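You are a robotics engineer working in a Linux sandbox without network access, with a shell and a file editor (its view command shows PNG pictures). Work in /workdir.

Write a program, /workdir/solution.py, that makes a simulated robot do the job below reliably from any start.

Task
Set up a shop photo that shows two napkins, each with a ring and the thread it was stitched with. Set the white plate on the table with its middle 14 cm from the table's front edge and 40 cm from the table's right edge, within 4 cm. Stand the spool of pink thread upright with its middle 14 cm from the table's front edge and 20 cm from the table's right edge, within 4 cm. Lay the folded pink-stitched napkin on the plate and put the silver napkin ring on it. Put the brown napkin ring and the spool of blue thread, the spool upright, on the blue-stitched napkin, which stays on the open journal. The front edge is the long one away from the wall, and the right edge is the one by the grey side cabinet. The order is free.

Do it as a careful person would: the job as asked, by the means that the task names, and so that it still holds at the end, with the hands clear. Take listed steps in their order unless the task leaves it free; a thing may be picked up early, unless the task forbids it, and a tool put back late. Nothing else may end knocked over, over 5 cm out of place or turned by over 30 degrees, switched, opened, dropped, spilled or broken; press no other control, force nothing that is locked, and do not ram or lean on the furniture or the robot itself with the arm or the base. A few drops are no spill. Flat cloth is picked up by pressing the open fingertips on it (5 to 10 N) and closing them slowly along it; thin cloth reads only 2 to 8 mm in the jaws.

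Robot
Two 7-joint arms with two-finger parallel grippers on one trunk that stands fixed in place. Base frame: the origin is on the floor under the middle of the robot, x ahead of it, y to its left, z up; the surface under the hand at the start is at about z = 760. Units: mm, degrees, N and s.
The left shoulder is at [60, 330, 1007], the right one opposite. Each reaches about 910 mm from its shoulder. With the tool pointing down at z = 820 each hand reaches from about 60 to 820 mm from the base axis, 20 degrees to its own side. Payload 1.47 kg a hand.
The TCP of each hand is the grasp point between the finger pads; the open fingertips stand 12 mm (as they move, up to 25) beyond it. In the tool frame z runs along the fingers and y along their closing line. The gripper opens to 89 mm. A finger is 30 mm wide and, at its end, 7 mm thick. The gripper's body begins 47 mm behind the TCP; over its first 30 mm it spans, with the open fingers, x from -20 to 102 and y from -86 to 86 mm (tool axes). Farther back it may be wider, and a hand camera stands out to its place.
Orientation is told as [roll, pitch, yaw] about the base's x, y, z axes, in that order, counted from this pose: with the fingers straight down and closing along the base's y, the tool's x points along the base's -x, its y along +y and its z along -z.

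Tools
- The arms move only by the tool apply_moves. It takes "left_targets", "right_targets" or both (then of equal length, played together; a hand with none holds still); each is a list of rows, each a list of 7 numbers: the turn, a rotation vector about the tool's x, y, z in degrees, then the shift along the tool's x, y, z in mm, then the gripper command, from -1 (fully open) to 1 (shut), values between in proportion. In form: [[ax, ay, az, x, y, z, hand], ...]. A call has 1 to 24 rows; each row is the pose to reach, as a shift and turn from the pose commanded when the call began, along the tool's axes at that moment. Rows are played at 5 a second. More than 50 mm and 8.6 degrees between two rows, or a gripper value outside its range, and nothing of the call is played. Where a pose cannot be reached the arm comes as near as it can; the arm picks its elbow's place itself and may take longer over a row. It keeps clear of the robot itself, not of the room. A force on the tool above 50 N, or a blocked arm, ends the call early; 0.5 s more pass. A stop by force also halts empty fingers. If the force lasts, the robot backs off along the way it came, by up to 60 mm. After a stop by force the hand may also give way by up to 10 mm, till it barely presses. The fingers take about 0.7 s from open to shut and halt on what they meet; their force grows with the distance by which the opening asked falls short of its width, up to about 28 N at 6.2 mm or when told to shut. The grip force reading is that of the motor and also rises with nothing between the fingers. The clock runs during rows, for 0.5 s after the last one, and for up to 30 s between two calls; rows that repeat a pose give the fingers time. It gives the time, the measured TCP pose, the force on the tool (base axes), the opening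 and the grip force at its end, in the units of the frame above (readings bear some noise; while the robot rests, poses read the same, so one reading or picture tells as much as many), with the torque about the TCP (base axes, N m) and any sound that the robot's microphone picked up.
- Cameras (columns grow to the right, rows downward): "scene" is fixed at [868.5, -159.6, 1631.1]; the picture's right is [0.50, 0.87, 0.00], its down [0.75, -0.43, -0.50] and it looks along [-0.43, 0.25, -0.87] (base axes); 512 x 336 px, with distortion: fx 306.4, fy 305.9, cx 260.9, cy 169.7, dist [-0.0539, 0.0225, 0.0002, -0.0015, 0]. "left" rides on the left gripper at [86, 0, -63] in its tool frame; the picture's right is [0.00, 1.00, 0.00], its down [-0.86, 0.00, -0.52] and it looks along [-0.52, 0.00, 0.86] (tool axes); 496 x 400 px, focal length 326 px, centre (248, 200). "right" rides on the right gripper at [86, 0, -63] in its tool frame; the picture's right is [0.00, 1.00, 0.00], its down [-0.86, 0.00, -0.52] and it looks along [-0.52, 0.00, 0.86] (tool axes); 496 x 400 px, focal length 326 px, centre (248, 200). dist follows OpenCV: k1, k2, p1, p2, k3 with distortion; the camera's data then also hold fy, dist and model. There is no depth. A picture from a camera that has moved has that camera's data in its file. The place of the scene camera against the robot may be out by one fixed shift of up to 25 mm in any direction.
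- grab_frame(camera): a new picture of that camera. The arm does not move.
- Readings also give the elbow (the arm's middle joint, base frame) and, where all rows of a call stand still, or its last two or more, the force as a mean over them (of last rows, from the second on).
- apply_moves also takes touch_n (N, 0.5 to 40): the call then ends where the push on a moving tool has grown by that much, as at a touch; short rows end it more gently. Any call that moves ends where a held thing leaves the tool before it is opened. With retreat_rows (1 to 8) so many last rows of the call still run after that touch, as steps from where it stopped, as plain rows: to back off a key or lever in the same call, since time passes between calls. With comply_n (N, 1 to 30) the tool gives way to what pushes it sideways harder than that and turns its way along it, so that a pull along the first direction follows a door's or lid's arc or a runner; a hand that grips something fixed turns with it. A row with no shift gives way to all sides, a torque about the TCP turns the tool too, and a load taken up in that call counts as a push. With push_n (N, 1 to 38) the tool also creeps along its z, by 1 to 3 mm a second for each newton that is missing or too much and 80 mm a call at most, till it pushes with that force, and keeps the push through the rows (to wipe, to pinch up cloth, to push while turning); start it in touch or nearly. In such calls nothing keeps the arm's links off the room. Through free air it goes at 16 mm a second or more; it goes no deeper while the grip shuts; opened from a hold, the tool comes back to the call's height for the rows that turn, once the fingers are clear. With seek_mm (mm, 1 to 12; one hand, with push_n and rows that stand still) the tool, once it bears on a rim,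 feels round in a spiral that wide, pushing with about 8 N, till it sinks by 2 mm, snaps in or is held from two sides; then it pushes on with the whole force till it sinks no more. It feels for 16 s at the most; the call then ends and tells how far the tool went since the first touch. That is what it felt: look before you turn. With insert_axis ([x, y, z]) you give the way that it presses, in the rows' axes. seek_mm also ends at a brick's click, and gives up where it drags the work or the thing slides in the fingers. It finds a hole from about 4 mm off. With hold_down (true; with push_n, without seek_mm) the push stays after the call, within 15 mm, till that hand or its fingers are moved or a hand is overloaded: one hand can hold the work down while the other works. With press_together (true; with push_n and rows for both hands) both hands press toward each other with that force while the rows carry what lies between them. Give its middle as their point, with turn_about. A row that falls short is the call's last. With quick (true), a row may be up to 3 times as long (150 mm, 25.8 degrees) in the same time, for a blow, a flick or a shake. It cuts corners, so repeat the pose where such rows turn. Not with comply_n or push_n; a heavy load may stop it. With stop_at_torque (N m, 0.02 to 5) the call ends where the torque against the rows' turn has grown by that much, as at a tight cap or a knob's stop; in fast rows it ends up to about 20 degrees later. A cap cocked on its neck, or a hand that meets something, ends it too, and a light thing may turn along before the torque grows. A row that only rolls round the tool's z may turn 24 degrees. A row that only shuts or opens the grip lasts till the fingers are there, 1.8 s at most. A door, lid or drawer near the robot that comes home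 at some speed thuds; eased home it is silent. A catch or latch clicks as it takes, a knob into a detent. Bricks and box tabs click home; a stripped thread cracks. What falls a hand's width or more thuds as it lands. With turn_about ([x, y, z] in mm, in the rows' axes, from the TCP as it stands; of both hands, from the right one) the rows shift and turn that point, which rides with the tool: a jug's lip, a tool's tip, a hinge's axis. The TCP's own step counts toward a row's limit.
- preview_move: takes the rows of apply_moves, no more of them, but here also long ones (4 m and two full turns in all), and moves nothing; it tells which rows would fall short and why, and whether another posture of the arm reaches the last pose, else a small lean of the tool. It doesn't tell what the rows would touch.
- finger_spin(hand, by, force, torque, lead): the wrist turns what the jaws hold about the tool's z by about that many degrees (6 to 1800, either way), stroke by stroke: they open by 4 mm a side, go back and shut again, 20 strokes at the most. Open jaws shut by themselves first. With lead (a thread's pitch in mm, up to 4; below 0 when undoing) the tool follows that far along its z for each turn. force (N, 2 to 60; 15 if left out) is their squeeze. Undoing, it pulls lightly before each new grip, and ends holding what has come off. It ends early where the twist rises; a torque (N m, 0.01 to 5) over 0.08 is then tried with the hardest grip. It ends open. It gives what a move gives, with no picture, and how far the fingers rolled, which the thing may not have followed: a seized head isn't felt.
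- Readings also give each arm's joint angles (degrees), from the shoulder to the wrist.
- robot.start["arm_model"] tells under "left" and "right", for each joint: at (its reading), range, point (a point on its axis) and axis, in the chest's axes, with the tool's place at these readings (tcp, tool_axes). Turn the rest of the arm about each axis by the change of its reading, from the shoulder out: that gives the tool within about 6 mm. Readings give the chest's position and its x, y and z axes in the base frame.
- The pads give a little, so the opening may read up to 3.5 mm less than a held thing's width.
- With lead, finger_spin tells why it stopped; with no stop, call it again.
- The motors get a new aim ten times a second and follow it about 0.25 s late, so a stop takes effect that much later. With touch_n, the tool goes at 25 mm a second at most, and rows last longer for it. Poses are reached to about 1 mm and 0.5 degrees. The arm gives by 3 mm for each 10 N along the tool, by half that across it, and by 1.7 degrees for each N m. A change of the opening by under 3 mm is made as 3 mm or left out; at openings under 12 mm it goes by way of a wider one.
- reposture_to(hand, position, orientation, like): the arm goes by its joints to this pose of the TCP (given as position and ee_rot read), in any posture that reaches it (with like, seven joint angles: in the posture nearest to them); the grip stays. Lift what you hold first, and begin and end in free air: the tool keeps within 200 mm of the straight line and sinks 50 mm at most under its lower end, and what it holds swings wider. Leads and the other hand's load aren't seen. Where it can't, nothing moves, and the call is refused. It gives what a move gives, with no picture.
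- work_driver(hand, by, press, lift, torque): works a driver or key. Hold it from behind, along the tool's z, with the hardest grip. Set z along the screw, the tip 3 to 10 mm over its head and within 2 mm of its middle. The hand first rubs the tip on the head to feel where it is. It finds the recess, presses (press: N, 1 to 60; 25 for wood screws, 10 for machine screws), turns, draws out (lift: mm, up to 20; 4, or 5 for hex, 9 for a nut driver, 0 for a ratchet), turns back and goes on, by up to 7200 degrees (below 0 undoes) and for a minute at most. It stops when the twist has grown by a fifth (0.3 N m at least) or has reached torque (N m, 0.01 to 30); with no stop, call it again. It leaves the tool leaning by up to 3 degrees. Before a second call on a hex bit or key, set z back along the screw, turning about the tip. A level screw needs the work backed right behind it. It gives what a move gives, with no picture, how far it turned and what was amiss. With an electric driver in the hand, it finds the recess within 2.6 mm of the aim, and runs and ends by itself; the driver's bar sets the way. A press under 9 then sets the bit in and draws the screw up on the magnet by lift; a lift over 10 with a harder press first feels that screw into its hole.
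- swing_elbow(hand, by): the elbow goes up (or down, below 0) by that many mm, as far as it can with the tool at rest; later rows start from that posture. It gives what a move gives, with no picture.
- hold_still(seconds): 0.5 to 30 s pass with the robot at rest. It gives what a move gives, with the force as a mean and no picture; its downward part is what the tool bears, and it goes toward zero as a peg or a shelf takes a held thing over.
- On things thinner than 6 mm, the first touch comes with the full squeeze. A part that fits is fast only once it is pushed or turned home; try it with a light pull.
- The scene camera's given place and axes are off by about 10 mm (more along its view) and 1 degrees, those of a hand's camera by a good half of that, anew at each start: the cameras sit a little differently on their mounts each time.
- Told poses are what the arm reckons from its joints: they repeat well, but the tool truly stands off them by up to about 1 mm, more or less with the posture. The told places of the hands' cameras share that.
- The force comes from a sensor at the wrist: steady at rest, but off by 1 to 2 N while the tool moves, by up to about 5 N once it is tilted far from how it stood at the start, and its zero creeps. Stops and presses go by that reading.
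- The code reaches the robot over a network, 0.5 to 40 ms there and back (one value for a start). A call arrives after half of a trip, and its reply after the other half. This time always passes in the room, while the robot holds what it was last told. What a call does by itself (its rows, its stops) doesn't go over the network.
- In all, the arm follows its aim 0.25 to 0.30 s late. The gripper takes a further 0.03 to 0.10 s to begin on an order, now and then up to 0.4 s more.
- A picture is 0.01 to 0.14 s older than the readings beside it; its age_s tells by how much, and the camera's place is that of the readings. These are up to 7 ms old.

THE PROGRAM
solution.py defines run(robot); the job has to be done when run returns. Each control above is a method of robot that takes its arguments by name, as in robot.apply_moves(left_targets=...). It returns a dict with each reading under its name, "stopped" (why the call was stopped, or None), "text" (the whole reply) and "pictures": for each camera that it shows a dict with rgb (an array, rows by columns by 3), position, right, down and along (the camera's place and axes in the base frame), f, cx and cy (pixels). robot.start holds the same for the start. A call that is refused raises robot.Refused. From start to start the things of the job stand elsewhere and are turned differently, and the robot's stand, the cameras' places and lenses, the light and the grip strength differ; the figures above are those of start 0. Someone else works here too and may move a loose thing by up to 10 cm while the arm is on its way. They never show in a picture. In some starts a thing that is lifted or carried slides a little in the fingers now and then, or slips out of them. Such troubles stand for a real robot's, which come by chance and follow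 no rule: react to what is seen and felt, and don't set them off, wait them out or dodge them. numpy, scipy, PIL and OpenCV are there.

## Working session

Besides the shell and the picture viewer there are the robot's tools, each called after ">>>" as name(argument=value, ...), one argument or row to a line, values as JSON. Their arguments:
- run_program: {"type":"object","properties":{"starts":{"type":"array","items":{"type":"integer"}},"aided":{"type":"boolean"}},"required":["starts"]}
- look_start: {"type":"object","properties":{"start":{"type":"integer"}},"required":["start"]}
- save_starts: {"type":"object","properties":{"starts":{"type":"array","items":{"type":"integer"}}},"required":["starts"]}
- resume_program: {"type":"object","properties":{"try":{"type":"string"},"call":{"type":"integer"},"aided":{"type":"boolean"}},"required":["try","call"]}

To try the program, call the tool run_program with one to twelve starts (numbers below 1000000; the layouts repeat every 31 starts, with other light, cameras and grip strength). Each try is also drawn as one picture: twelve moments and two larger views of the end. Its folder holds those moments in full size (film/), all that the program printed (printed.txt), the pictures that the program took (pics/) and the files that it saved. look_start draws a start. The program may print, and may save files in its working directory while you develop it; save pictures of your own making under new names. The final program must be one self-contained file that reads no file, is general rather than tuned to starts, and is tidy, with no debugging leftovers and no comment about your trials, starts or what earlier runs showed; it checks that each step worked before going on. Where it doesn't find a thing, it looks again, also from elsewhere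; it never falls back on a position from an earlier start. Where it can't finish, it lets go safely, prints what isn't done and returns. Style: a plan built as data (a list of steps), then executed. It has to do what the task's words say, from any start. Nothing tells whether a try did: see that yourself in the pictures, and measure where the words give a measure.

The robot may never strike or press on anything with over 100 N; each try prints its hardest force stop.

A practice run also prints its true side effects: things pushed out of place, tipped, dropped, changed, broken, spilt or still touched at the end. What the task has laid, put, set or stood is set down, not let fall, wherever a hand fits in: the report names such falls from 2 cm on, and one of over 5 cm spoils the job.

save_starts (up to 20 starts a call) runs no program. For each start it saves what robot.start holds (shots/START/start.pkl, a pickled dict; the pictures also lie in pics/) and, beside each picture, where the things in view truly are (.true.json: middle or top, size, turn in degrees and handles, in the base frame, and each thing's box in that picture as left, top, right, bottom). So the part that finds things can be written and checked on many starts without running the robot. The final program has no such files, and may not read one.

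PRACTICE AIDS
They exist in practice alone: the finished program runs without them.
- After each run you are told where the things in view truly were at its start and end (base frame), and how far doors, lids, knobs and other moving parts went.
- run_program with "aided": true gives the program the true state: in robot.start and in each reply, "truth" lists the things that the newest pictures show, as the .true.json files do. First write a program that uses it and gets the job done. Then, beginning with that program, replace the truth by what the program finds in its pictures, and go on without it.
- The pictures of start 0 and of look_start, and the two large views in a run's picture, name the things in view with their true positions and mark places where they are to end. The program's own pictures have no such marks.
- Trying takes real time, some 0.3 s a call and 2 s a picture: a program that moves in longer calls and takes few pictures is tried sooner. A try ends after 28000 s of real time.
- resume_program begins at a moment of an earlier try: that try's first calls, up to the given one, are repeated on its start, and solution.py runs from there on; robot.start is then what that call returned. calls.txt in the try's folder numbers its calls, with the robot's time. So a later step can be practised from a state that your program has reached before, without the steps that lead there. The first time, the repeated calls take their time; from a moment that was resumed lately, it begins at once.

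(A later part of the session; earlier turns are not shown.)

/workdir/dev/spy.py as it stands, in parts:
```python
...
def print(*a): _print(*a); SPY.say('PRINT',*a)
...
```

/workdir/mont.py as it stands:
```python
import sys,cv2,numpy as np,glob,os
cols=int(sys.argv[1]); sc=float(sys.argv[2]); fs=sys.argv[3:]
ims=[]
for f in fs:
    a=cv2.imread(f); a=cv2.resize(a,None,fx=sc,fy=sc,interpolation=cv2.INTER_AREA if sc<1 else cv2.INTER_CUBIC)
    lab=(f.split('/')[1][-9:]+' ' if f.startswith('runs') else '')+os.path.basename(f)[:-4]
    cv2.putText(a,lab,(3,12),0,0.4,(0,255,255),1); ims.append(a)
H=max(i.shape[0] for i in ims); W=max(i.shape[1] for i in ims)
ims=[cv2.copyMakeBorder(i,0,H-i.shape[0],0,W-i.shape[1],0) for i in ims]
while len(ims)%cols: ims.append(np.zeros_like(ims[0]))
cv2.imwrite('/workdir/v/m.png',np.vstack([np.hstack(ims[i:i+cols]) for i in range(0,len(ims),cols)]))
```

```bash
cd /workdir && sed -n 560,900p solution.py
```

```text
    def upward_force(self):
        return float(self.read("ft_force")[2])

    @property
    def is_parked(self):
        return norm(self.position - self.parking) < 20

    def outward(self, xy):
        """The heading that points from the shoulder to this place."""
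        return bearing(np.asarray(xy)[:2] - self.shoulder[:2])

    def reaches(self, position, axes, spare=10.0):
        """Whether the arm is neither stretched, folded up nor on its twin's side at this pose."""
        if self.sign * position[1] < -300:
            return False
        to_wrist = position - self.hand_length * axes[:, 2] - self.shoulder
        along = to_wrist @ axes[:, 2]
        across = norm(to_wrist - along * axes[:, 2])
        needed = np.hypot(along, across - self.wrist_offset)
        return 160 < needed < self.stretch - spare and norm(to_wrist[:2]) > 165

    def targets(self, poses):
        """The argument that asks the robot for these (position, axes, opening) rows."""
        origin, axes = self.position, self.axes
        rows = [[*Rotation.from_matrix(axes.T @ turned).as_rotvec(degrees=True),
                 *(axes.T @ (position - origin)), 1 - 2 * opening / FULL_OPENING]
                for position, turned, opening in poses]
        return {f"{self.side}_targets": np.array(rows).tolist()}

    def path(self, position, axes, step=45.0, bowed=False):
        """Evenly spaced (position, axes) poses to a pose: straight, or bowed round the shoulder."""
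        start, points = self.axes, np.linspace(self.position, position, 100)
        if bowed:    # near the shoulder, the arm would fold up
            spokes = (points - self.shoulder) * [1, 1, 0]
            radii = np.linalg.norm(spokes, axis=1, keepdims=True)
            least = np.minimum(np.linspace(radii[0], radii[-1], len(points)), 450)
            points += spokes * np.maximum(least / radii - 1, 0)
        gone = np.cumsum([0, *np.linalg.norm(np.diff(points, axis=0), axis=1)])
        turn = Rotation.from_matrix(start.T @ axes).as_rotvec()
        count = int(max(gone[-1] / step, np.degrees(norm(turn)) / 7.5)) + 1
        return [(np.array([np.interp(share * gone[-1], gone, line) for line in points.T]),
                 start @ Rotation.from_rotvec(share * turn).as_matrix())
                for share in np.arange(1, count + 1) / count]

    def can_follow(self, route):
        """Whether the robot itself says that it can go through these (position, axes) poses."""
        route = self.path(*route[0], bowed=True)[3:-1:4] + route
        reply = self.robot.preview_move(**self.targets([(*pose, self.opening) for pose in route]))
        return "fall short" not in reply["text"]

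    def play(self, poses, **options):
        """Play (position, axes, opening) rows in one call; tell whether it was stopped early."""
        try:
            self.readings = self.robot.apply_moves(**self.targets(poses), **options)
        except self.robot.Refused:    # a call may be broken off half way
            self.readings = self.robot.hold_still(seconds=0.5)
            raise
        self.opening = poses[-1][2]
        return self.readings["stopped"] is not None

    def move(self, position, axes=None, opening=None, step=45.0, bowed=False, **options):
        """Move to a pose, about `step` mm a row; tell whether that was stopped early."""
        opening = self.opening if opening is None else opening
        axes = self.axes if axes is None else axes
        poses = [(*pose, opening) for pose in self.path(position, axes, step, bowed)]
        for first in range(0, len(poses), 23):
            part = poses[first:first + 23]
            if self.play(part + part[-1:], **options):
                return True
        return False

    def go(self, position, axes=None, opening=None, **options):
        """Move to a pose by a way that should be free, and check that the hand got there."""
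        for _ in range(2):
            if self.move(position, axes, opening, **options):
                raise Setback(f"the {self.side} hand was {self.readings['stopped'].split(';')[0]}")
            if norm(self.position - position) < 3:
                return
        if norm(self.position - position) > 8:
            raise Setback(f"the {self.side} hand fell short of its aim")

    def rise(self, z=TRAVEL_Z):
        if self.position[2] < z - 3:
            self.go(at_height(self.position, z), step=30)

    def travel(self, position, axes, opening=None):
        """Take the empty hand to a pose, over the top of everything on the way."""
        if norm((position - self.position)[:2]) > 25:
            self.rise()
            self.go(at_height(position, max(position[2], TRAVEL_Z)), axes, opening, bowed=True)
            if position[2] >= TRAVEL_Z:
                return
        self.go(position, axes, opening)

    def lower_until_borne(self, expected_z):
        """Lower the hand till something bears its load, but not far beyond where that is due."""
        aim, axes, unloaded = at_height(self.position, expected_z + 7), self.axes, self.upward_force
        if self.position[2] > aim[2]:
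            self.move(aim, axes, step=3, touch_n=2.5)
        aim[2] = self.position[2]
        while self.upward_force < unloaded + 0.8 and aim[2] > expected_z - 35:
            aim[2] -= 1.2
            if self.play([(aim, axes, self.opening)] * 2) or self.position[2] > aim[2] + 6:
                break

    def set_opening(self, opening, rows=1, **options):
        """Move the fingers, evenly over so many rows, with the tool at rest."""
        ramp = [*np.linspace(self.opening, opening, rows + 1)[1:], opening]
        return self.play([(self.position, self.axes, width) for width in ramp], **options)

    def straddle(self, position, axes):
        """Go to a pose, then down till the open fingertips are just clear of what lies below."""
        if not self.move(position, axes, step=5, touch_n=3):
            self.move(at_height(position, TABLE_Z + 15), axes, step=3, touch_n=2.5)
        self.go(self.position + [0, 0, 4], axes)

    def stroke(self, opening, force):
        """Press the fingertips on the cloth below and move them slowly along it."""
        if not self.move(at_height(self.position, TABLE_Z + 5), step=4, touch_n=2.5):
            raise Setback(f"the {self.side} hand touched no cloth")
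        self.set_opening(self.opening, rows=3, push_n=force)
        self.set_opening(opening, rows=int(abs(opening - self.opening) / 5) + 1, push_n=force)

    def unfold(self):
        """Take the working posture, with the hand ahead of its own shoulder."""
        with suppress(Setback):
            self.rise()
        position = self.shoulder + [420, 0, 45]
        turn = Rotation.from_matrix(attitude(0, CAMERA_LEAN) @ POINTING_DOWN.T)
        self.readings = self.robot.reposture_to(
            hand=self.side, position=position.tolist(),
            orientation=turn.as_euler("xyz", degrees=True).tolist(), like=self.WORK_POSTURE)

    def park(self):
        """Wait at the side, out of the other arm's way."""
        if not self.is_parked:
            self.travel(self.parking, attitude(self.outward(self.parking), 20))

    def picture(self):
        tip = fingertip_length(self.width)
        finger = np.array([(x, self.width / 2 + y, z) for x in (-15, 15)
                           for z, thickness in ((tip, 7), (tip - 35, 14), (-47, 30))
                           for y in (0, thickness)])
        fingers = [self.position + (finger * [1, side, 1]) @ self.axes.T for side in (1, -1)]
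        frame = self.robot.grab_frame(camera=self.side)
        return View(frame["pictures"][self.side], self.camera, fingers)

    def viewpoint(self, target, distance, lean=CAMERA_LEAN, swing=0.0):
        """The pose at which the camera looks straight at `target` from this distance."""
        heading = self.outward(target) + swing
        axes = attitude(heading, lean)
        sight = attitude(heading, lean - CAMERA_LEAN)[:, 2]
        return target - distance * sight - axes @ self.CAMERA_MOUNT, axes


# ---------------------------------------------------------------- where things belong

@dataclass(frozen=True)
class OnTable:
    from_front: float
    from_right: float
    host, tolerance = None, 18.0

    def spot(self, job):
        return at_height(job.table.point(self.from_front, self.from_right), TABLE_Z)

    def __str__(self):
        return f"{self.from_front} mm from the front edge, {self.from_right} mm from the right"


@dataclass(frozen=True)
class On:
    host: Plate | Napkin
    aside: float = 0.0    # from a napkin's middle, to the left of its stitched corner
    tolerance: float = 30.0

    def spot(self, job):
        host = job.known[self.host]
        return host.foot + at_height(self.aside * direction(host.heading + 90), self.host.surface)

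    def __str__(self):
        return f"on {self.host.name}"


@dataclass(frozen=True)
class Step:
    skill: Callable
    thing: Ring | Spool | Plate | Napkin
    place: OnTable | On

    def __str__(self):
        return f"{self.thing.name} {self.place}"


# ---------------------------------------------------------------- the work

class Job:
    """Both arms, what they have seen, and the skills that the steps of a plan call on."""

    SURVEY = {    # first looks: x and y aimed at, the camera's distance, the tool's lean and swing
        "left": [(400, 400, 430, 25, 0), (700, 30, 380, 35, 0), (560, -30, 280, 25, 45),
                 (580, -60, 260, 5, 0), (620, -70, 280, 25, -40), (620, -100, 240, 48, 0)],
        "right": [(640, -60, 380, 31, 0), (560, -100, 260, 25, 50), (600, -40, 260, 5, 0),
                  (660, -100, 280, 25, -50), (620, -30, 230, 48, 0), (360, -110, 430, 22, -20)],
    }

    SWINGS = np.array([0, 15, -15, 30, -30, 45, -45, 60, -60, 80, -80])    # off the arm's direction
    LEANS = (0, 10, 20, 28, 36, 44, 52)
    TILTING_SWING = -20    # at which the wrist is freest to tilt
    CRADLE = 60.0          # the opening of the fingers as they push the plate

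    def __init__(self, robot, things):
        self.robot, self.things = robot, things
        self.arms = [Arm(robot, "left"), Arm(robot, "right")]
        self.at_work = None    # the arm that is over the table
        self.table = None
        self.known = {}        # the latest sighting of each thing
        self.failed = []       # (thing, tool axes) of approaches that met something
        self.unlucky = []      # the arm at work in each setback of the step in hand

    def use(self, arm):
        for other in self.arms:
            if other is not arm:
                other.park()
        self.at_work = arm

    def choose(self, options):
        """The arm and route of the cheapest (cost, arm, route) option that is in reach, or None."""
        options = [(cost + 12 * self.unlucky.count(arm), arm, route) for cost, arm, route in options
                   if route and all(arm.reaches(*pose) for pose in route)]
        for _, arm, route in sorted(options, key=lambda option: option[0])[:12]:
            self.use(arm)
            if arm.can_follow(route):
                return arm, route
        return None

    # ---- looking

    def survey(self):
        """Look the table over: learn how the cameras sit, where the edges run, what is where."""
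        views = {arm: [] for arm in self.arms}
        for arm in self.arms:
            arm.unfold()
        for shift in ([0, 0, TABLE_Z], [60, -80, TABLE_Z], [-60, 80, TABLE_Z]):
            for arm in self.arms:
                for x, y, *stance in self.SURVEY[arm.side]:
                    pose = arm.viewpoint(np.add([x, y, 0], shift), *stance)
                    if self.choose([(0, arm, [pose])]):
                        arm.travel(*pose)
                        views[arm].append(arm.picture())
            agreeing = [arm.camera.calibrate(views[arm]) for arm in self.arms]
            self.table = Table.find(sum(views.values(), []))
            if self.table and min(agreeing) > 100:
                break
        if not self.table:
            raise Setback("the table's edges were not found")
        for thing in self.things:
            found = [seen for view in sum(views.values(), []) if (seen := self.find(thing, view))]
            if found:
                middle = np.median([seen.xy for seen in found], axis=0)
                self.known[thing] = min(found, key=lambda seen: norm(seen.xy - middle))

    def note(self, view, things):
        """Note those of the things that the view shows to have been moved a little."""
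        for thing in things:
            seen, before = self.find(thing, view), self.known.get(thing)
            if seen and (not before or 20 < norm(seen.xy - before.xy) < 130):
                self.known[thing] = seen

    def others(self, thing, kinds=(Ring, Spool)):
        return [(other, seen) for other, seen in self.known.items()
                if other != thing and isinstance(other, kinds)]

    def find(self, thing, view):
        """Sight a thing on the table, and put it at the height of what it is known to stand on."""
        seen = thing.find(view)
        if not seen or min(self.table.distances(seen.xy)) < 0:
            return None
        if any(norm(seen.xy - twin.xy) < 22 for _, twin in self.others(thing, type(thing))):
            return None
        bare = self.table.distances(seen.xy)[0] < BARE_STRIP
        ground = max((under.foot[2] + host.surface
                      for host, under in self.others(thing, (Plate, Napkin))
                      if host.width > thing.width and norm(under.xy - seen.xy) < 62),
                     default=TABLE_Z if bare else seen.foot[2])
        height = thing.width / 2 if seen.fallen else thing.height
        top = view.slide(seen.foot + [0, 0, height], ground + height)
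        return replace(seen, foot=at_height(top, ground))

    def look(self, arm, thing):
        """Look for a thing from where the hand is."""
        view = arm.picture()
        self.note(view, [other for other in self.things if other != thing])
        seen = self.find(thing, view)
        if seen:
            self.known[thing] = seen
        return seen

    def look_down(self, thing, aim, distance, slant=0):
        """Look for a thing from above a point, with the arm that does so most easily."""
        target, slant = aim + [0, 0, thing.height], max(slant, thing.slant)
        choice = self.choose(
            [(abs(abs(lean - CAMERA_LEAN) - slant) + 12 * (arm is not self.at_work),
              arm, [arm.viewpoint(target, distance, lean)])
             for arm, lean in product(self.arms, (0, 12, 22, CAMERA_LEAN, 40, 48, 60))])
        if not choice:
            return None
        arm, (pose,) = choice
        arm.travel(*pose, FULL_OPENING)
        return self.look(arm, thing)

    def locate(self, thing):
        """Sight a thing afresh from close above: where it was last, round there, or anywhere."""
        close, looks = 190 + 0.7 * thing.width, []
        if thing in self.known:
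            last = self.known[thing].foot
            looks += [(last, close), (last, 350), (last, close, 28)]
            looks += [(beside, 280) for beside in circle(last, 110)[::12]]
        looks += [(at_height(self.table.point(from_front, from_right), TABLE_Z), 330)
                  for from_right in (100, 320, 540, 760) for from_front in (110, 330, 550)]
        for count, look in enumerate(looks):
            seen = self.look_down(thing, *look)
            if seen and (count > 0 or norm(seen.xy - look[0][:2]) > 40):
                seen = self.look_down(thing, seen.foot, close) or seen
            if seen:
                return seen
        self.known.pop(thing, None)
        raise Lost(f"{thing.name} was not found")

    def confirm(self, arm, thing, leeway):
        """Check, with the hand about to take hold, that a thing is where it was and at rest."""
        for allowed in (leeway, 4):
            before, seen = self.known[thing], self.look(arm, thing)
            if not seen or norm(seen.xy - before.xy) > allowed:
                if not seen or self.unlucky:    # perhaps it shows badly from this side
                    self.failed.append((thing, arm.axes))
                raise Setback(f"{thing.name} is not seen where it was")
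        return seen

    # ---- rings and spools
```

```bash
cd /workdir && sed -n 900,1260p solution.py
```

```text
    def hold(self, arm, thing, foot, lean, headings=None):
        """(Cost, [pose above, pose]) of the best way to hold a thing that stands at `foot`."""
        (cos, sin), options = direction(lean), [(np.inf, [])]
        for heading in headings or arm.outward(foot) + self.SWINGS:
            position, axes = gripping(thing, foot, heading, lean)
            ahead, across = direction([heading, heading + 90])
            route = [(position - HOVER / cos * axes[:, 2], axes), (position, axes)]
            swing = abs(wrap(heading - arm.outward(foot)))
            cost = swing / 2 + 60 * sum(
                failed == thing and norm(tried - axes) < 0.6 for failed, tried in self.failed)
            for (other, seen), side in product(self.others(thing, (Ring, Spool, Plate)), (1, -1)):
                if norm(seen.xy - foot[:2]) > other.width / 2:
                    finger = foot[:2] + side * (thing.width / 2 + JAW_PLAY + 4) * across
                    room = distance_to_segment(
                        seen.xy, finger + 14 * ahead, finger - (12 + 35 * sin / cos) * ahead)
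                    cost += 8 * max(0, other.width / 2 + 13 - room)
            if swing < 100 and all(arm.reaches(*pose) for pose in route):
                options.append((cost, route))
        return min(options, key=lambda option: option[0])

    def option(self, arm, take, put, lean):
        """The (cost, arm, route) that joins two holds; far things ask for a leaning tool."""
        if not take[1] or not put[1]:
            return np.inf, arm, []
        route = take[1] + put[1]
        best_lean = np.interp(self.table.distances(route[1][0])[0], [400, 550], [0, 44])
        reach = max(norm((position - arm.shoulder)[:2]) for position, _ in route[1::2])
        return take[0] + put[0] + abs(lean - best_lean) + reach / 20, arm, route

    def plan_carry(self, thing, spot):
        """An arm, and its poses at both ends, for taking an upright thing to a spot."""
        options = []
        for arm, lean in product(self.arms, self.LEANS):
            take, put = (self.hold(arm, thing, end, lean) for end in (self.known[thing].foot, spot))
            options.append(self.option(arm, take, put, lean))
        return self.choose(options)

    def free_place(self, thing, near, is_needed=lambda xy: False):
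        """A place on the bare front strip of the table with room for the fingers all round."""
        places = []
        for place in (OnTable(*at) for at in product(range(60, 230, 20), range(60, 800, 20))):
            xy = place.spot(self)[:2]
            if not is_needed(xy) and all(norm(xy - seen.xy) > 0.7 * other.width + 55
                                         for other, seen in self.others(thing, object)):
                places.append((norm(xy - near), place))
        if not places:
            raise Setback(f"there is no free place for {thing.name}")
        return min(places, key=lambda option: option[0])[1]

    def make_room(self, thing, is_needed):
        """Set aside any rings and spools that stand where room is needed; tell if there were."""
        in_the_way = [other for other, seen in self.others(thing) if is_needed(seen.xy)]
        for other in in_the_way:
            seen = self.locate(other)
            if is_needed(seen.xy):
                self.stand(other, self.free_place(other, seen.xy, is_needed))
        return bool(in_the_way)

    def stand(self, thing, place):
        """Pick up a ring or a spool and stand it at its place."""
        if self.known[thing].fallen:
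            self.upend(thing, *self.fetch(thing))
            return
        spot = place.spot(self)
        for other, seen in self.others(thing, Plate):
            if not place.host and norm(seen.xy - spot[:2]) < (other.width + thing.width) / 2 + 10:
                raise Setback(f"{other.name} is in the way")
        self.make_room(thing, lambda xy: norm(xy - spot[:2]) < thing.width / 2 + 28)
        choice = self.plan_carry(thing, spot)
        if not choice:    # no arm reaches both ends: hand it over by way of the table
            place = self.free_place(thing, near=[self.table.point(220, 0)[0], 0])
            choice = self.plan_carry(thing, place.spot(self))
        if not choice:
            raise Setback(f"{thing.name} is out of reach")
        arm, ((above, _), (position, axes), _, arrival) = choice
        planned = self.known[thing]
        arm.travel(above, axes, thing.width + 2 * JAW_PLAY)
        shift = self.confirm(arm, thing, leeway=10).foot - planned.foot
        arm.go(above + shift, axes)
        if arm.move(position + shift, axes, step=5, touch_n=3):
            arm.go(arm.position - 2 * axes[:, 2], axes)
        short = norm(position + shift - arm.position)
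        if short > 0.33 * thing.height:
            self.failed.append((thing, axes))
            arm.go(above + shift, axes, step=15)
            raise Setback(f"the fingers met something beside {thing.name}")
        self.carry(arm, thing, place, (arrival[0] - short * arrival[1][:, 2], arrival[1]))

    def carry(self, arm, thing, place, arrival):
        """Shut the fingers on a thing, bring the hand to the pose `arrival` and set it down."""
        position, axes = arrival
        seen, spot = self.known[thing], place.spot(self)
        grip_height, widest = position[2] - spot[2], thing.height if seen.fallen else thing.width
        try:
            arm.set_opening(thing.width - 4, rows=3)
            arm.set_opening(0)
            if not thing.width - 7 < arm.width < widest + 5:
                self.failed.append((thing, arm.axes))
                raise Setback(f"the fingers missed {thing.name}")
            z, along = grip_height + self.carrying_height(thing, spot), arm.axes[:, 2]
            arm.go(arm.position + along * (z - arm.position[2]) / along[2], step=10)
            arm.go(at_height(position, z), axes, step=14)
            spot = self.follow(arm, place, spot)
            if place.host and isinstance(thing, Ring):    # pressed down, it would shove the cloth
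                arm.move(at_height(arm.position, spot[2] + LOFT + grip_height), step=3, touch_n=2.5)
            else:
                arm.lower_until_borne(spot[2] + grip_height)
        except (Setback, self.robot.Refused):
            if arm.width > thing.width / 2:
                arm.lower_until_borne(TABLE_Z + 25 + grip_height)
            raise
        finally:
            self.known[thing] = Sighting(at_height(arm.position + 15 * arm.axes[:, 2], spot[2]))
            arm.opening = max(arm.width - 4, 0)
            arm.set_opening(min(arm.width + 14, FULL_OPENING), rows=3)
            arm.go(arm.position - HOVER * arm.axes[:, 2], step=12)

    def carrying_height(self, thing, spot):
        """The lowest height for a carried thing's foot that clears what is on the way."""
        start = self.known[thing].foot
        tops = [TABLE_Z + self.table.clutter(point) for point in np.linspace(start, spot, 30)]
        for other, seen in self.others(thing, object):
            room = distance_to_segment(seen.xy, start[:2], spot[:2]) - other.width / 2
            if room < thing.width / 2 + 22:
                tops.append(seen.foot[2] + other.height)
        return max(start[2] + 5, spot[2] + 5, *tops) + 14

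    def follow(self, arm, place, spot):
        """With the load held over its place, look at that again; go after it if it has moved."""
        if place.host:
            self.note(arm.picture(), [place.host])
            shift = at_height(place.spot(self) - spot, 0)
            if norm(shift) > 10:
                if not arm.reaches(arm.position + shift, arm.axes):
                    raise Setback(f"{place.host.name} has moved out of reach")
                arm.go(arm.position + shift, step=14)
        return place.spot(self)

    # ---- a spool that has fallen over

    def fetch(self, spool):
        """Lay it where a hand has room to tilt, pointing away from the arm; return arm and place.

        It is taken by its ends or else by one flange, since a finger jams between the two.
        """
        seen, options, places = self.known[spool], [], {}
        for arm in self.arms:
            with suppress(Setback):
                near = self.table.point(130, max(self.table.distances(seen.xy)[1], 130))
                places[arm] = self.free_place(spool, near, partial(self.is_cramped, arm, spool))
        for arm, lean, quarter, skew in product(places, self.LEANS, range(4), (0, -18, 18)):
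            heading, by_ends = seen.heading + 90 * quarter, quarter % 2
            spot = places[arm].spot(self)
            over = at_height(seen.xy - (0 if by_ends else 12) * direction(heading), TABLE_Z + 18)
            cost, take = self.hold(arm, spool, over, lean, [heading + skew])
            _, put = self.hold(arm, spool, spot - [0, 0, 9], 0 if by_ends else lean,
                               [arm.outward(spot) + self.TILTING_SWING + 90 * by_ends])
            options.append(self.option(arm, (cost + abs(skew), take), (0, put), lean))
        choice = self.choose(options)
        if not choice:
            raise Setback(f"{spool.name} has fallen out of reach")
        arm, (above, (position, axes), _, arrival) = choice
        by_ends = abs(axes[:2, 1] @ direction(seen.heading)) > 0.7
        arm.travel(*above, (spool.height if by_ends else spool.width) + 3 * JAW_PLAY)
        arm.straddle(position, axes)
        self.carry(arm, spool, places[arm], arrival)
        return arm, places[arm]

    def is_cramped(self, arm, spool, xy):
        """Whether a hand that tilts to and fro over this place might meet something."""
        ahead = direction(arm.outward(xy) + self.TILTING_SWING)
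        room = [distance_to_segment(seen.xy, xy - 100 * ahead, xy + 100 * ahead) - other.width / 2
                for other, seen in self.others(spool, (Ring, Spool, Plate))]
        return (min(room, default=99) < 60 or self.table.clutter(xy + 130 * ahead) > 10
                or not 415 < norm(xy - arm.shoulder[:2]) < 530)

    def upend(self, spool, arm, place):
        """See which end is its top, take it by that flange and tilt the hand by a quarter turn."""
        arm.unfold()
        seen = self.locate(spool)
        if not seen.fallen:
            return
        heading = arm.outward(seen.xy) + self.TILTING_SWING
        seen = replace(seen, heading=heading + wrap(seen.heading - heading, 180))
        for end, first_lean, last_lean in ((1, -30, 58), (-1, 58, -30)):
            flange = seen.foot + at_height(11 * end * direction(seen.heading), 0)
            position, axes = gripping(spool, flange, seen.heading, first_lean)
            above = position + [0, 0, 45]
            arrival = gripping(spool, place.spot(self), heading, last_lean)
            if not self.choose([(0, arm, [(above, axes), (position, axes), arrival])]):
                raise Setback(f"{spool.name} lies where the hand can't tilt")
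            arm.travel(above, axes, spool.width + 2 * JAW_PLAY)
            if end < 0 or spool.shows_top(arm.picture(), seen):
                break
        arm.straddle(position, axes)
        self.carry(arm, spool, place, arrival)
        arm.unfold()

    # ---- the plate

    def plan_push(self, plate, spot):
        """An arm and its poses for one push: straight to the spot, or else some way toward it."""
        foot, radius, options = self.known[plate].foot, plate.width / 2, []
        rim = np.array([0, 0, plate.height - 5 + fingertip_length(self.CRADLE)])    # clear of cloth
        inward = at_height(self.table.axes[0], 0)
        for arm, lean, turn, detour in product(self.arms, (0, 10), (0, 180), range(-60, 61, 10)):
            way = at_height(direction(bearing(spot - foot) + detour), 0)
            stop, heading = foot + (spot - foot) @ way * way, bearing(way) + turn
            start, end = foot - (radius + 18) * way + rim, stop - (radius + 8.5) * way + rim
            swing = max(abs(wrap(heading - arm.outward(point))) for point in (start, end))
            points = (start + [0, 0, HOVER + 20], start, end)
            if abs((stop - spot) @ inward) < abs((foot - spot) @ inward) + 15:
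                options.append((swing + 3 * lean + 8 * abs(detour), arm,
                                [(point, attitude(heading, lean)) for point in points]))
        return self.choose(options)

    def slide(self, plate, place):
        """Push the plate to its place by its rim, cradled between the two fingers."""
        seen, radius = self.known[plate], plate.width / 2
        choice = self.plan_push(plate, place.spot(self))
        if not choice:
            raise Setback(f"{plate.name} is out of reach")
        arm, ((above, axes), (start, _), (end, _)) = choice
        way, stop = (end - start) / norm(end - start), seen.foot + end - start

        def is_needed(xy):
            swept = distance_to_segment(xy, seen.xy + 15 * way[:2], stop[:2]) < radius + 30
            return norm(xy - seen.xy) > radius and (swept or norm(xy - start[:2]) < 72)

        if self.make_room(plate, is_needed):
            return
        arm.travel(above, axes, self.CRADLE)
        self.confirm(arm, plate, leeway=15)
        arm.go(start, axes, step=5, touch_n=3)
        arm.go(end, axes, step=5, touch_n=10)
        arm.go(end - 6 * way, axes)

    # ---- the napkin

    def lay(self, napkin, place):
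        """Pinch the napkin up so that it stays folded, drape it at its place and smooth it."""
        seen, spot = self.known[napkin], place.spot(self)
        if self.make_room(napkin, lambda xy: distance_to_segment(xy, seen.xy, spot[:2]) < 105):
            return
        options, high = [], TABLE_Z + NAPKIN_LIFT
        for arm, turn in product(self.arms, (-90, 90)):
            heading, ends = seen.heading + turn, (seen.foot, spot)
            route = [(at_height(end, z), attitude(heading, 0))
                     for end in ends for z in (high, TABLE_Z + 10)]
            reach = max(norm((end - arm.shoulder)[:2]) for end in ends)
            options.append((abs(wrap(heading - arm.outward(spot))) + reach / 2, arm, route))
        choice = self.choose(options)
        if not choice:
            raise Setback(f"{napkin.name} is out of reach")
        arm, ((_, axes), *_) = choice
        arm.travel(seen.foot + [0, 0, 72], axes, FULL_OPENING)
        seen = self.confirm(arm, napkin, leeway=15)
        loose = at_height(direction(seen.heading), 0)    # the layers end at the stitched corner
        arm.go(seen.foot + 13 * loose + [0, 0, 50], axes)
        try:
            arm.stroke(0, force=7)
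            arm.go(at_height(arm.position, high), axes, step=8)
            if not 1.5 < arm.width < 12:
                raise Setback(f"the fingers missed {napkin.name}")
            arm.go(at_height(spot - 31 * loose, high), axes, step=14)
            spot = self.follow(arm, place, spot)
            arm.go(spot - 31 * loose + [0, 0, 92], axes, step=5)
            arm.go(spot + 5 * loose + [0, 0, 50], axes, step=4)
        finally:
            self.known[napkin] = replace(seen, foot=at_height(arm.position, spot[2]))
            if 1.5 < arm.width < FULL_OPENING - 10:
                arm.opening = max(arm.width - 8, 0)
                arm.stroke(FULL_OPENING, force=5)
        arm.rise(spot[2] + 60)
        arm.go(spot + [0, 0, 50], axes, FULL_OPENING / 2, step=5)
        arm.stroke(FULL_OPENING, force=5)
        arm.rise()

    # ---- carrying out a plan

    def is_done(self, step):
        if step.place.host:
            self.locate(step.place.host)
        seen = self.locate(step.thing)
        return not seen.fallen and norm(seen.xy - step.place.spot(self)[:2]) < step.place.tolerance

    def see_to(self, step, attempts):
        """Work at a step until it is seen to be done; return (done, whether it took any work)."""
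        self.unlucky = []
        for attempt in range(attempts + 1):
            try:
                if self.is_done(step):
                    return True, attempt > 0
                if attempt < attempts:
                    step.skill(self, step.thing, step.place)
            except (Setback, self.robot.Refused) as trouble:
                print(f"Setback with {step.thing.name}: {trouble}")
                self.unlucky.append(self.at_work)
                self.withdraw()
                if isinstance(trouble, Lost):
                    break
        return False, True

    def withdraw(self):
        """Lift a hand that is over the table clear, and bring its arm into the working posture."""
        for arm in self.arms:
            if not arm.is_parked:
                with suppress(self.robot.Refused):
                    arm.unfold()

    def carry_out(self, plan):
        """Go through the plan until a round finds nothing to do; return the steps not done."""
        for attempts in [ATTEMPTS] * ROUNDS + [0]:    # the last round only looks
            undone, worked = [], False
            for step in plan:
                ready = all(earlier.thing != step.place.host for earlier in undone)
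                done, took_work = self.see_to(step, attempts) if ready else (False, False)
                worked |= took_work
                if not done:
                    undone.append(step)
            if not worked:
                break
        return undone


# ---------------------------------------------------------------- the plan

PLATE = Plate("the white plate")
PINK_NAPKIN = Napkin("the pink-stitched napkin", PINK + 12, leeway=25, level=3)
BLUE_NAPKIN = Napkin("the blue-stitched napkin", BLUE, leeway=13, level=23)
SILVER_RING, BROWN_RING = Ring("the silver ring", metal=True), Ring("the brown ring", metal=False)
PINK_SPOOL, BLUE_SPOOL = Spool("the pink spool", PINK), Spool("the blue spool", BLUE)
THINGS = [PLATE, PINK_NAPKIN, BLUE_NAPKIN, SILVER_RING, BROWN_RING, PINK_SPOOL, BLUE_SPOOL]

PLAN = [
    Step(Job.stand, BROWN_RING, On(BLUE_NAPKIN, aside=28, tolerance=17)),
    Step(Job.slide, PLATE, OnTable(from_front=140, from_right=400)),
    Step(Job.lay, PINK_NAPKIN, On(PLATE)),
    Step(Job.stand, SILVER_RING, On(PINK_NAPKIN)),
    Step(Job.stand, PINK_SPOOL, OnTable(from_front=140, from_right=200)),
    Step(Job.stand, BLUE_SPOOL, On(BLUE_NAPKIN, aside=-36, tolerance=17)),
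]


def run(robot):
    job, undone = Job(robot, THINGS), PLAN
    try:
        job.survey()
        undone = job.carry_out(PLAN)
    except (Setback, robot.Refused) as trouble:
        print(f"Stopped: {trouble}")
    for arm in job.arms:
        with suppress(Setback, robot.Refused):
            arm.park()
    for step in undone:
        print(f"Not done: {step}")
    if not undone:
        print("Everything is in its place.")
```

View /workdir/runs/040_start311/film.png

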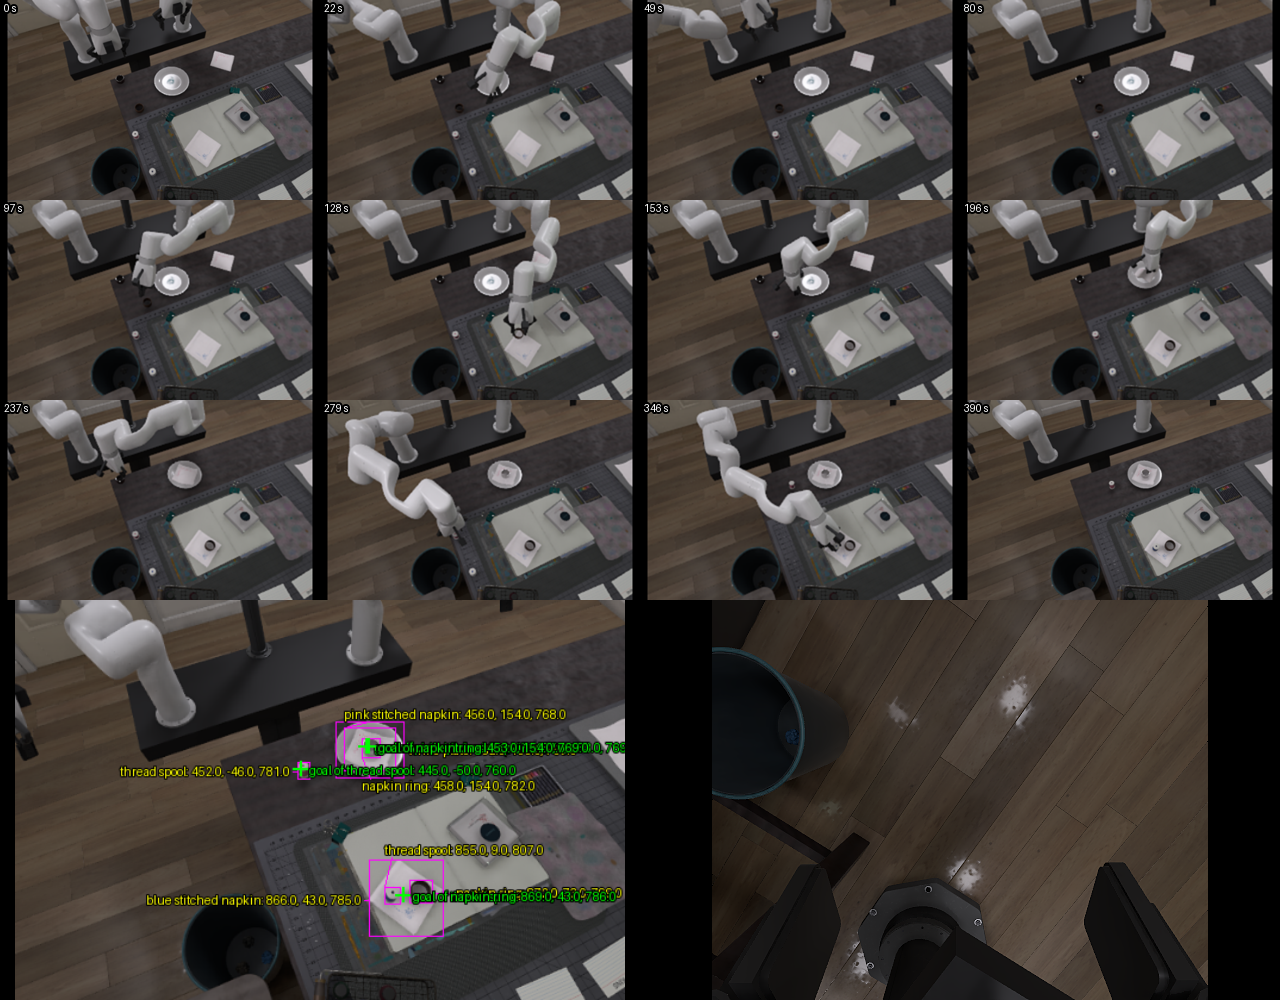

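```bash
cd /workdir && cat > endview.py <<'EOF'
import sys,cv2,numpy as np,glob
ims=[]
for d in sys.argv[1:]:
    f=sorted(glob.glob(d+'/film/11_*'))[0]
    a=cv2.imread(f); h,w=a.shape[:2]
    a=a[int(.25*h):int(.92*h), int(.33*w):int(.82*w)]
    a=cv2.resize(a,(520,int(520*a.shape[0]/a.shape[1])),interpolation=cv2.INTER_CUBIC)
    cv2.putText(a,d.split('/')[-1],(3,14),0,0.5,(0,255,255),1); ims.append(a)
print(h,w)
while len(ims)%3: ims.append(np.zeros_like(ims[0]))
cv2.imwrite('v/m.png',np.vstack([np.hstack(ims[i:i+3]) for i in range(0,len(ims),3)]))
EOF
python3 endview.py runs/040_start*; for d in runs/040_*; do echo $d; cat $d/printed.txt; done
```

```text
400 640
runs/040_start310
Everything is in its place.
runs/040_start311
Setback with the brown ring: the left hand was stopped in row 9 (left hand): the held thing left the tool
Everything is in its place.
runs/040_start312
Everything is in its place.
runs/040_start314
Everything is in its place.
runs/040_start315
Everything is in its place.
runs/040_start316
Setback with the blue spool: the right hand was stopped in row 14 (right hand): the held thing left the tool
Everything is in its place.
```

View /workdir/v/m.png

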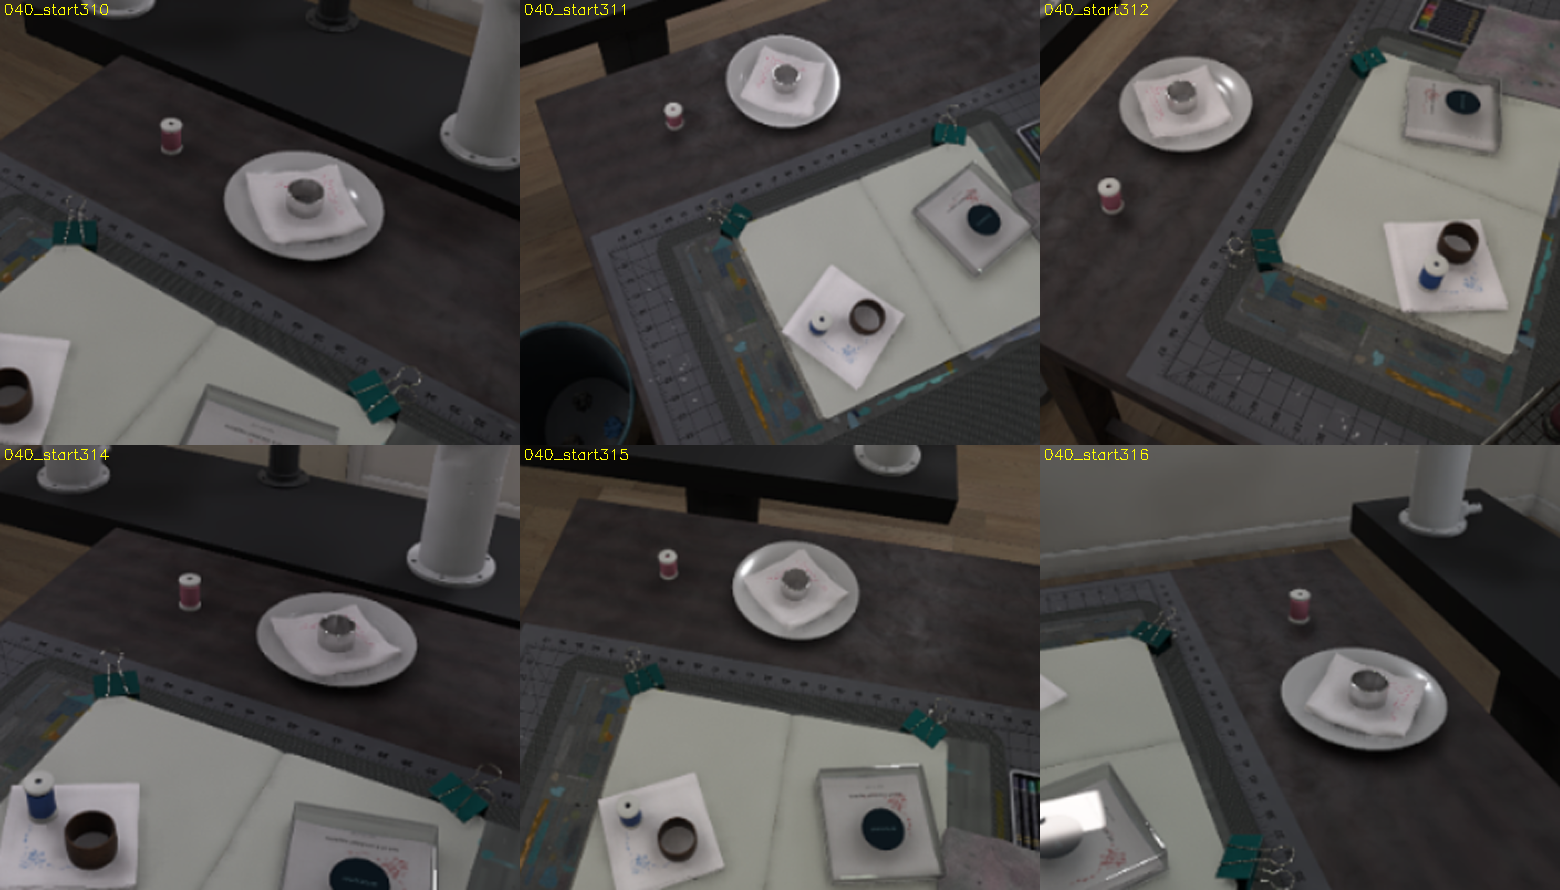

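```bash
cd /workdir && python3 mont.py 2 1.2 runs/040_start310/film/11_* runs/040_start316/film/11_*
```

```text
(no output)
```

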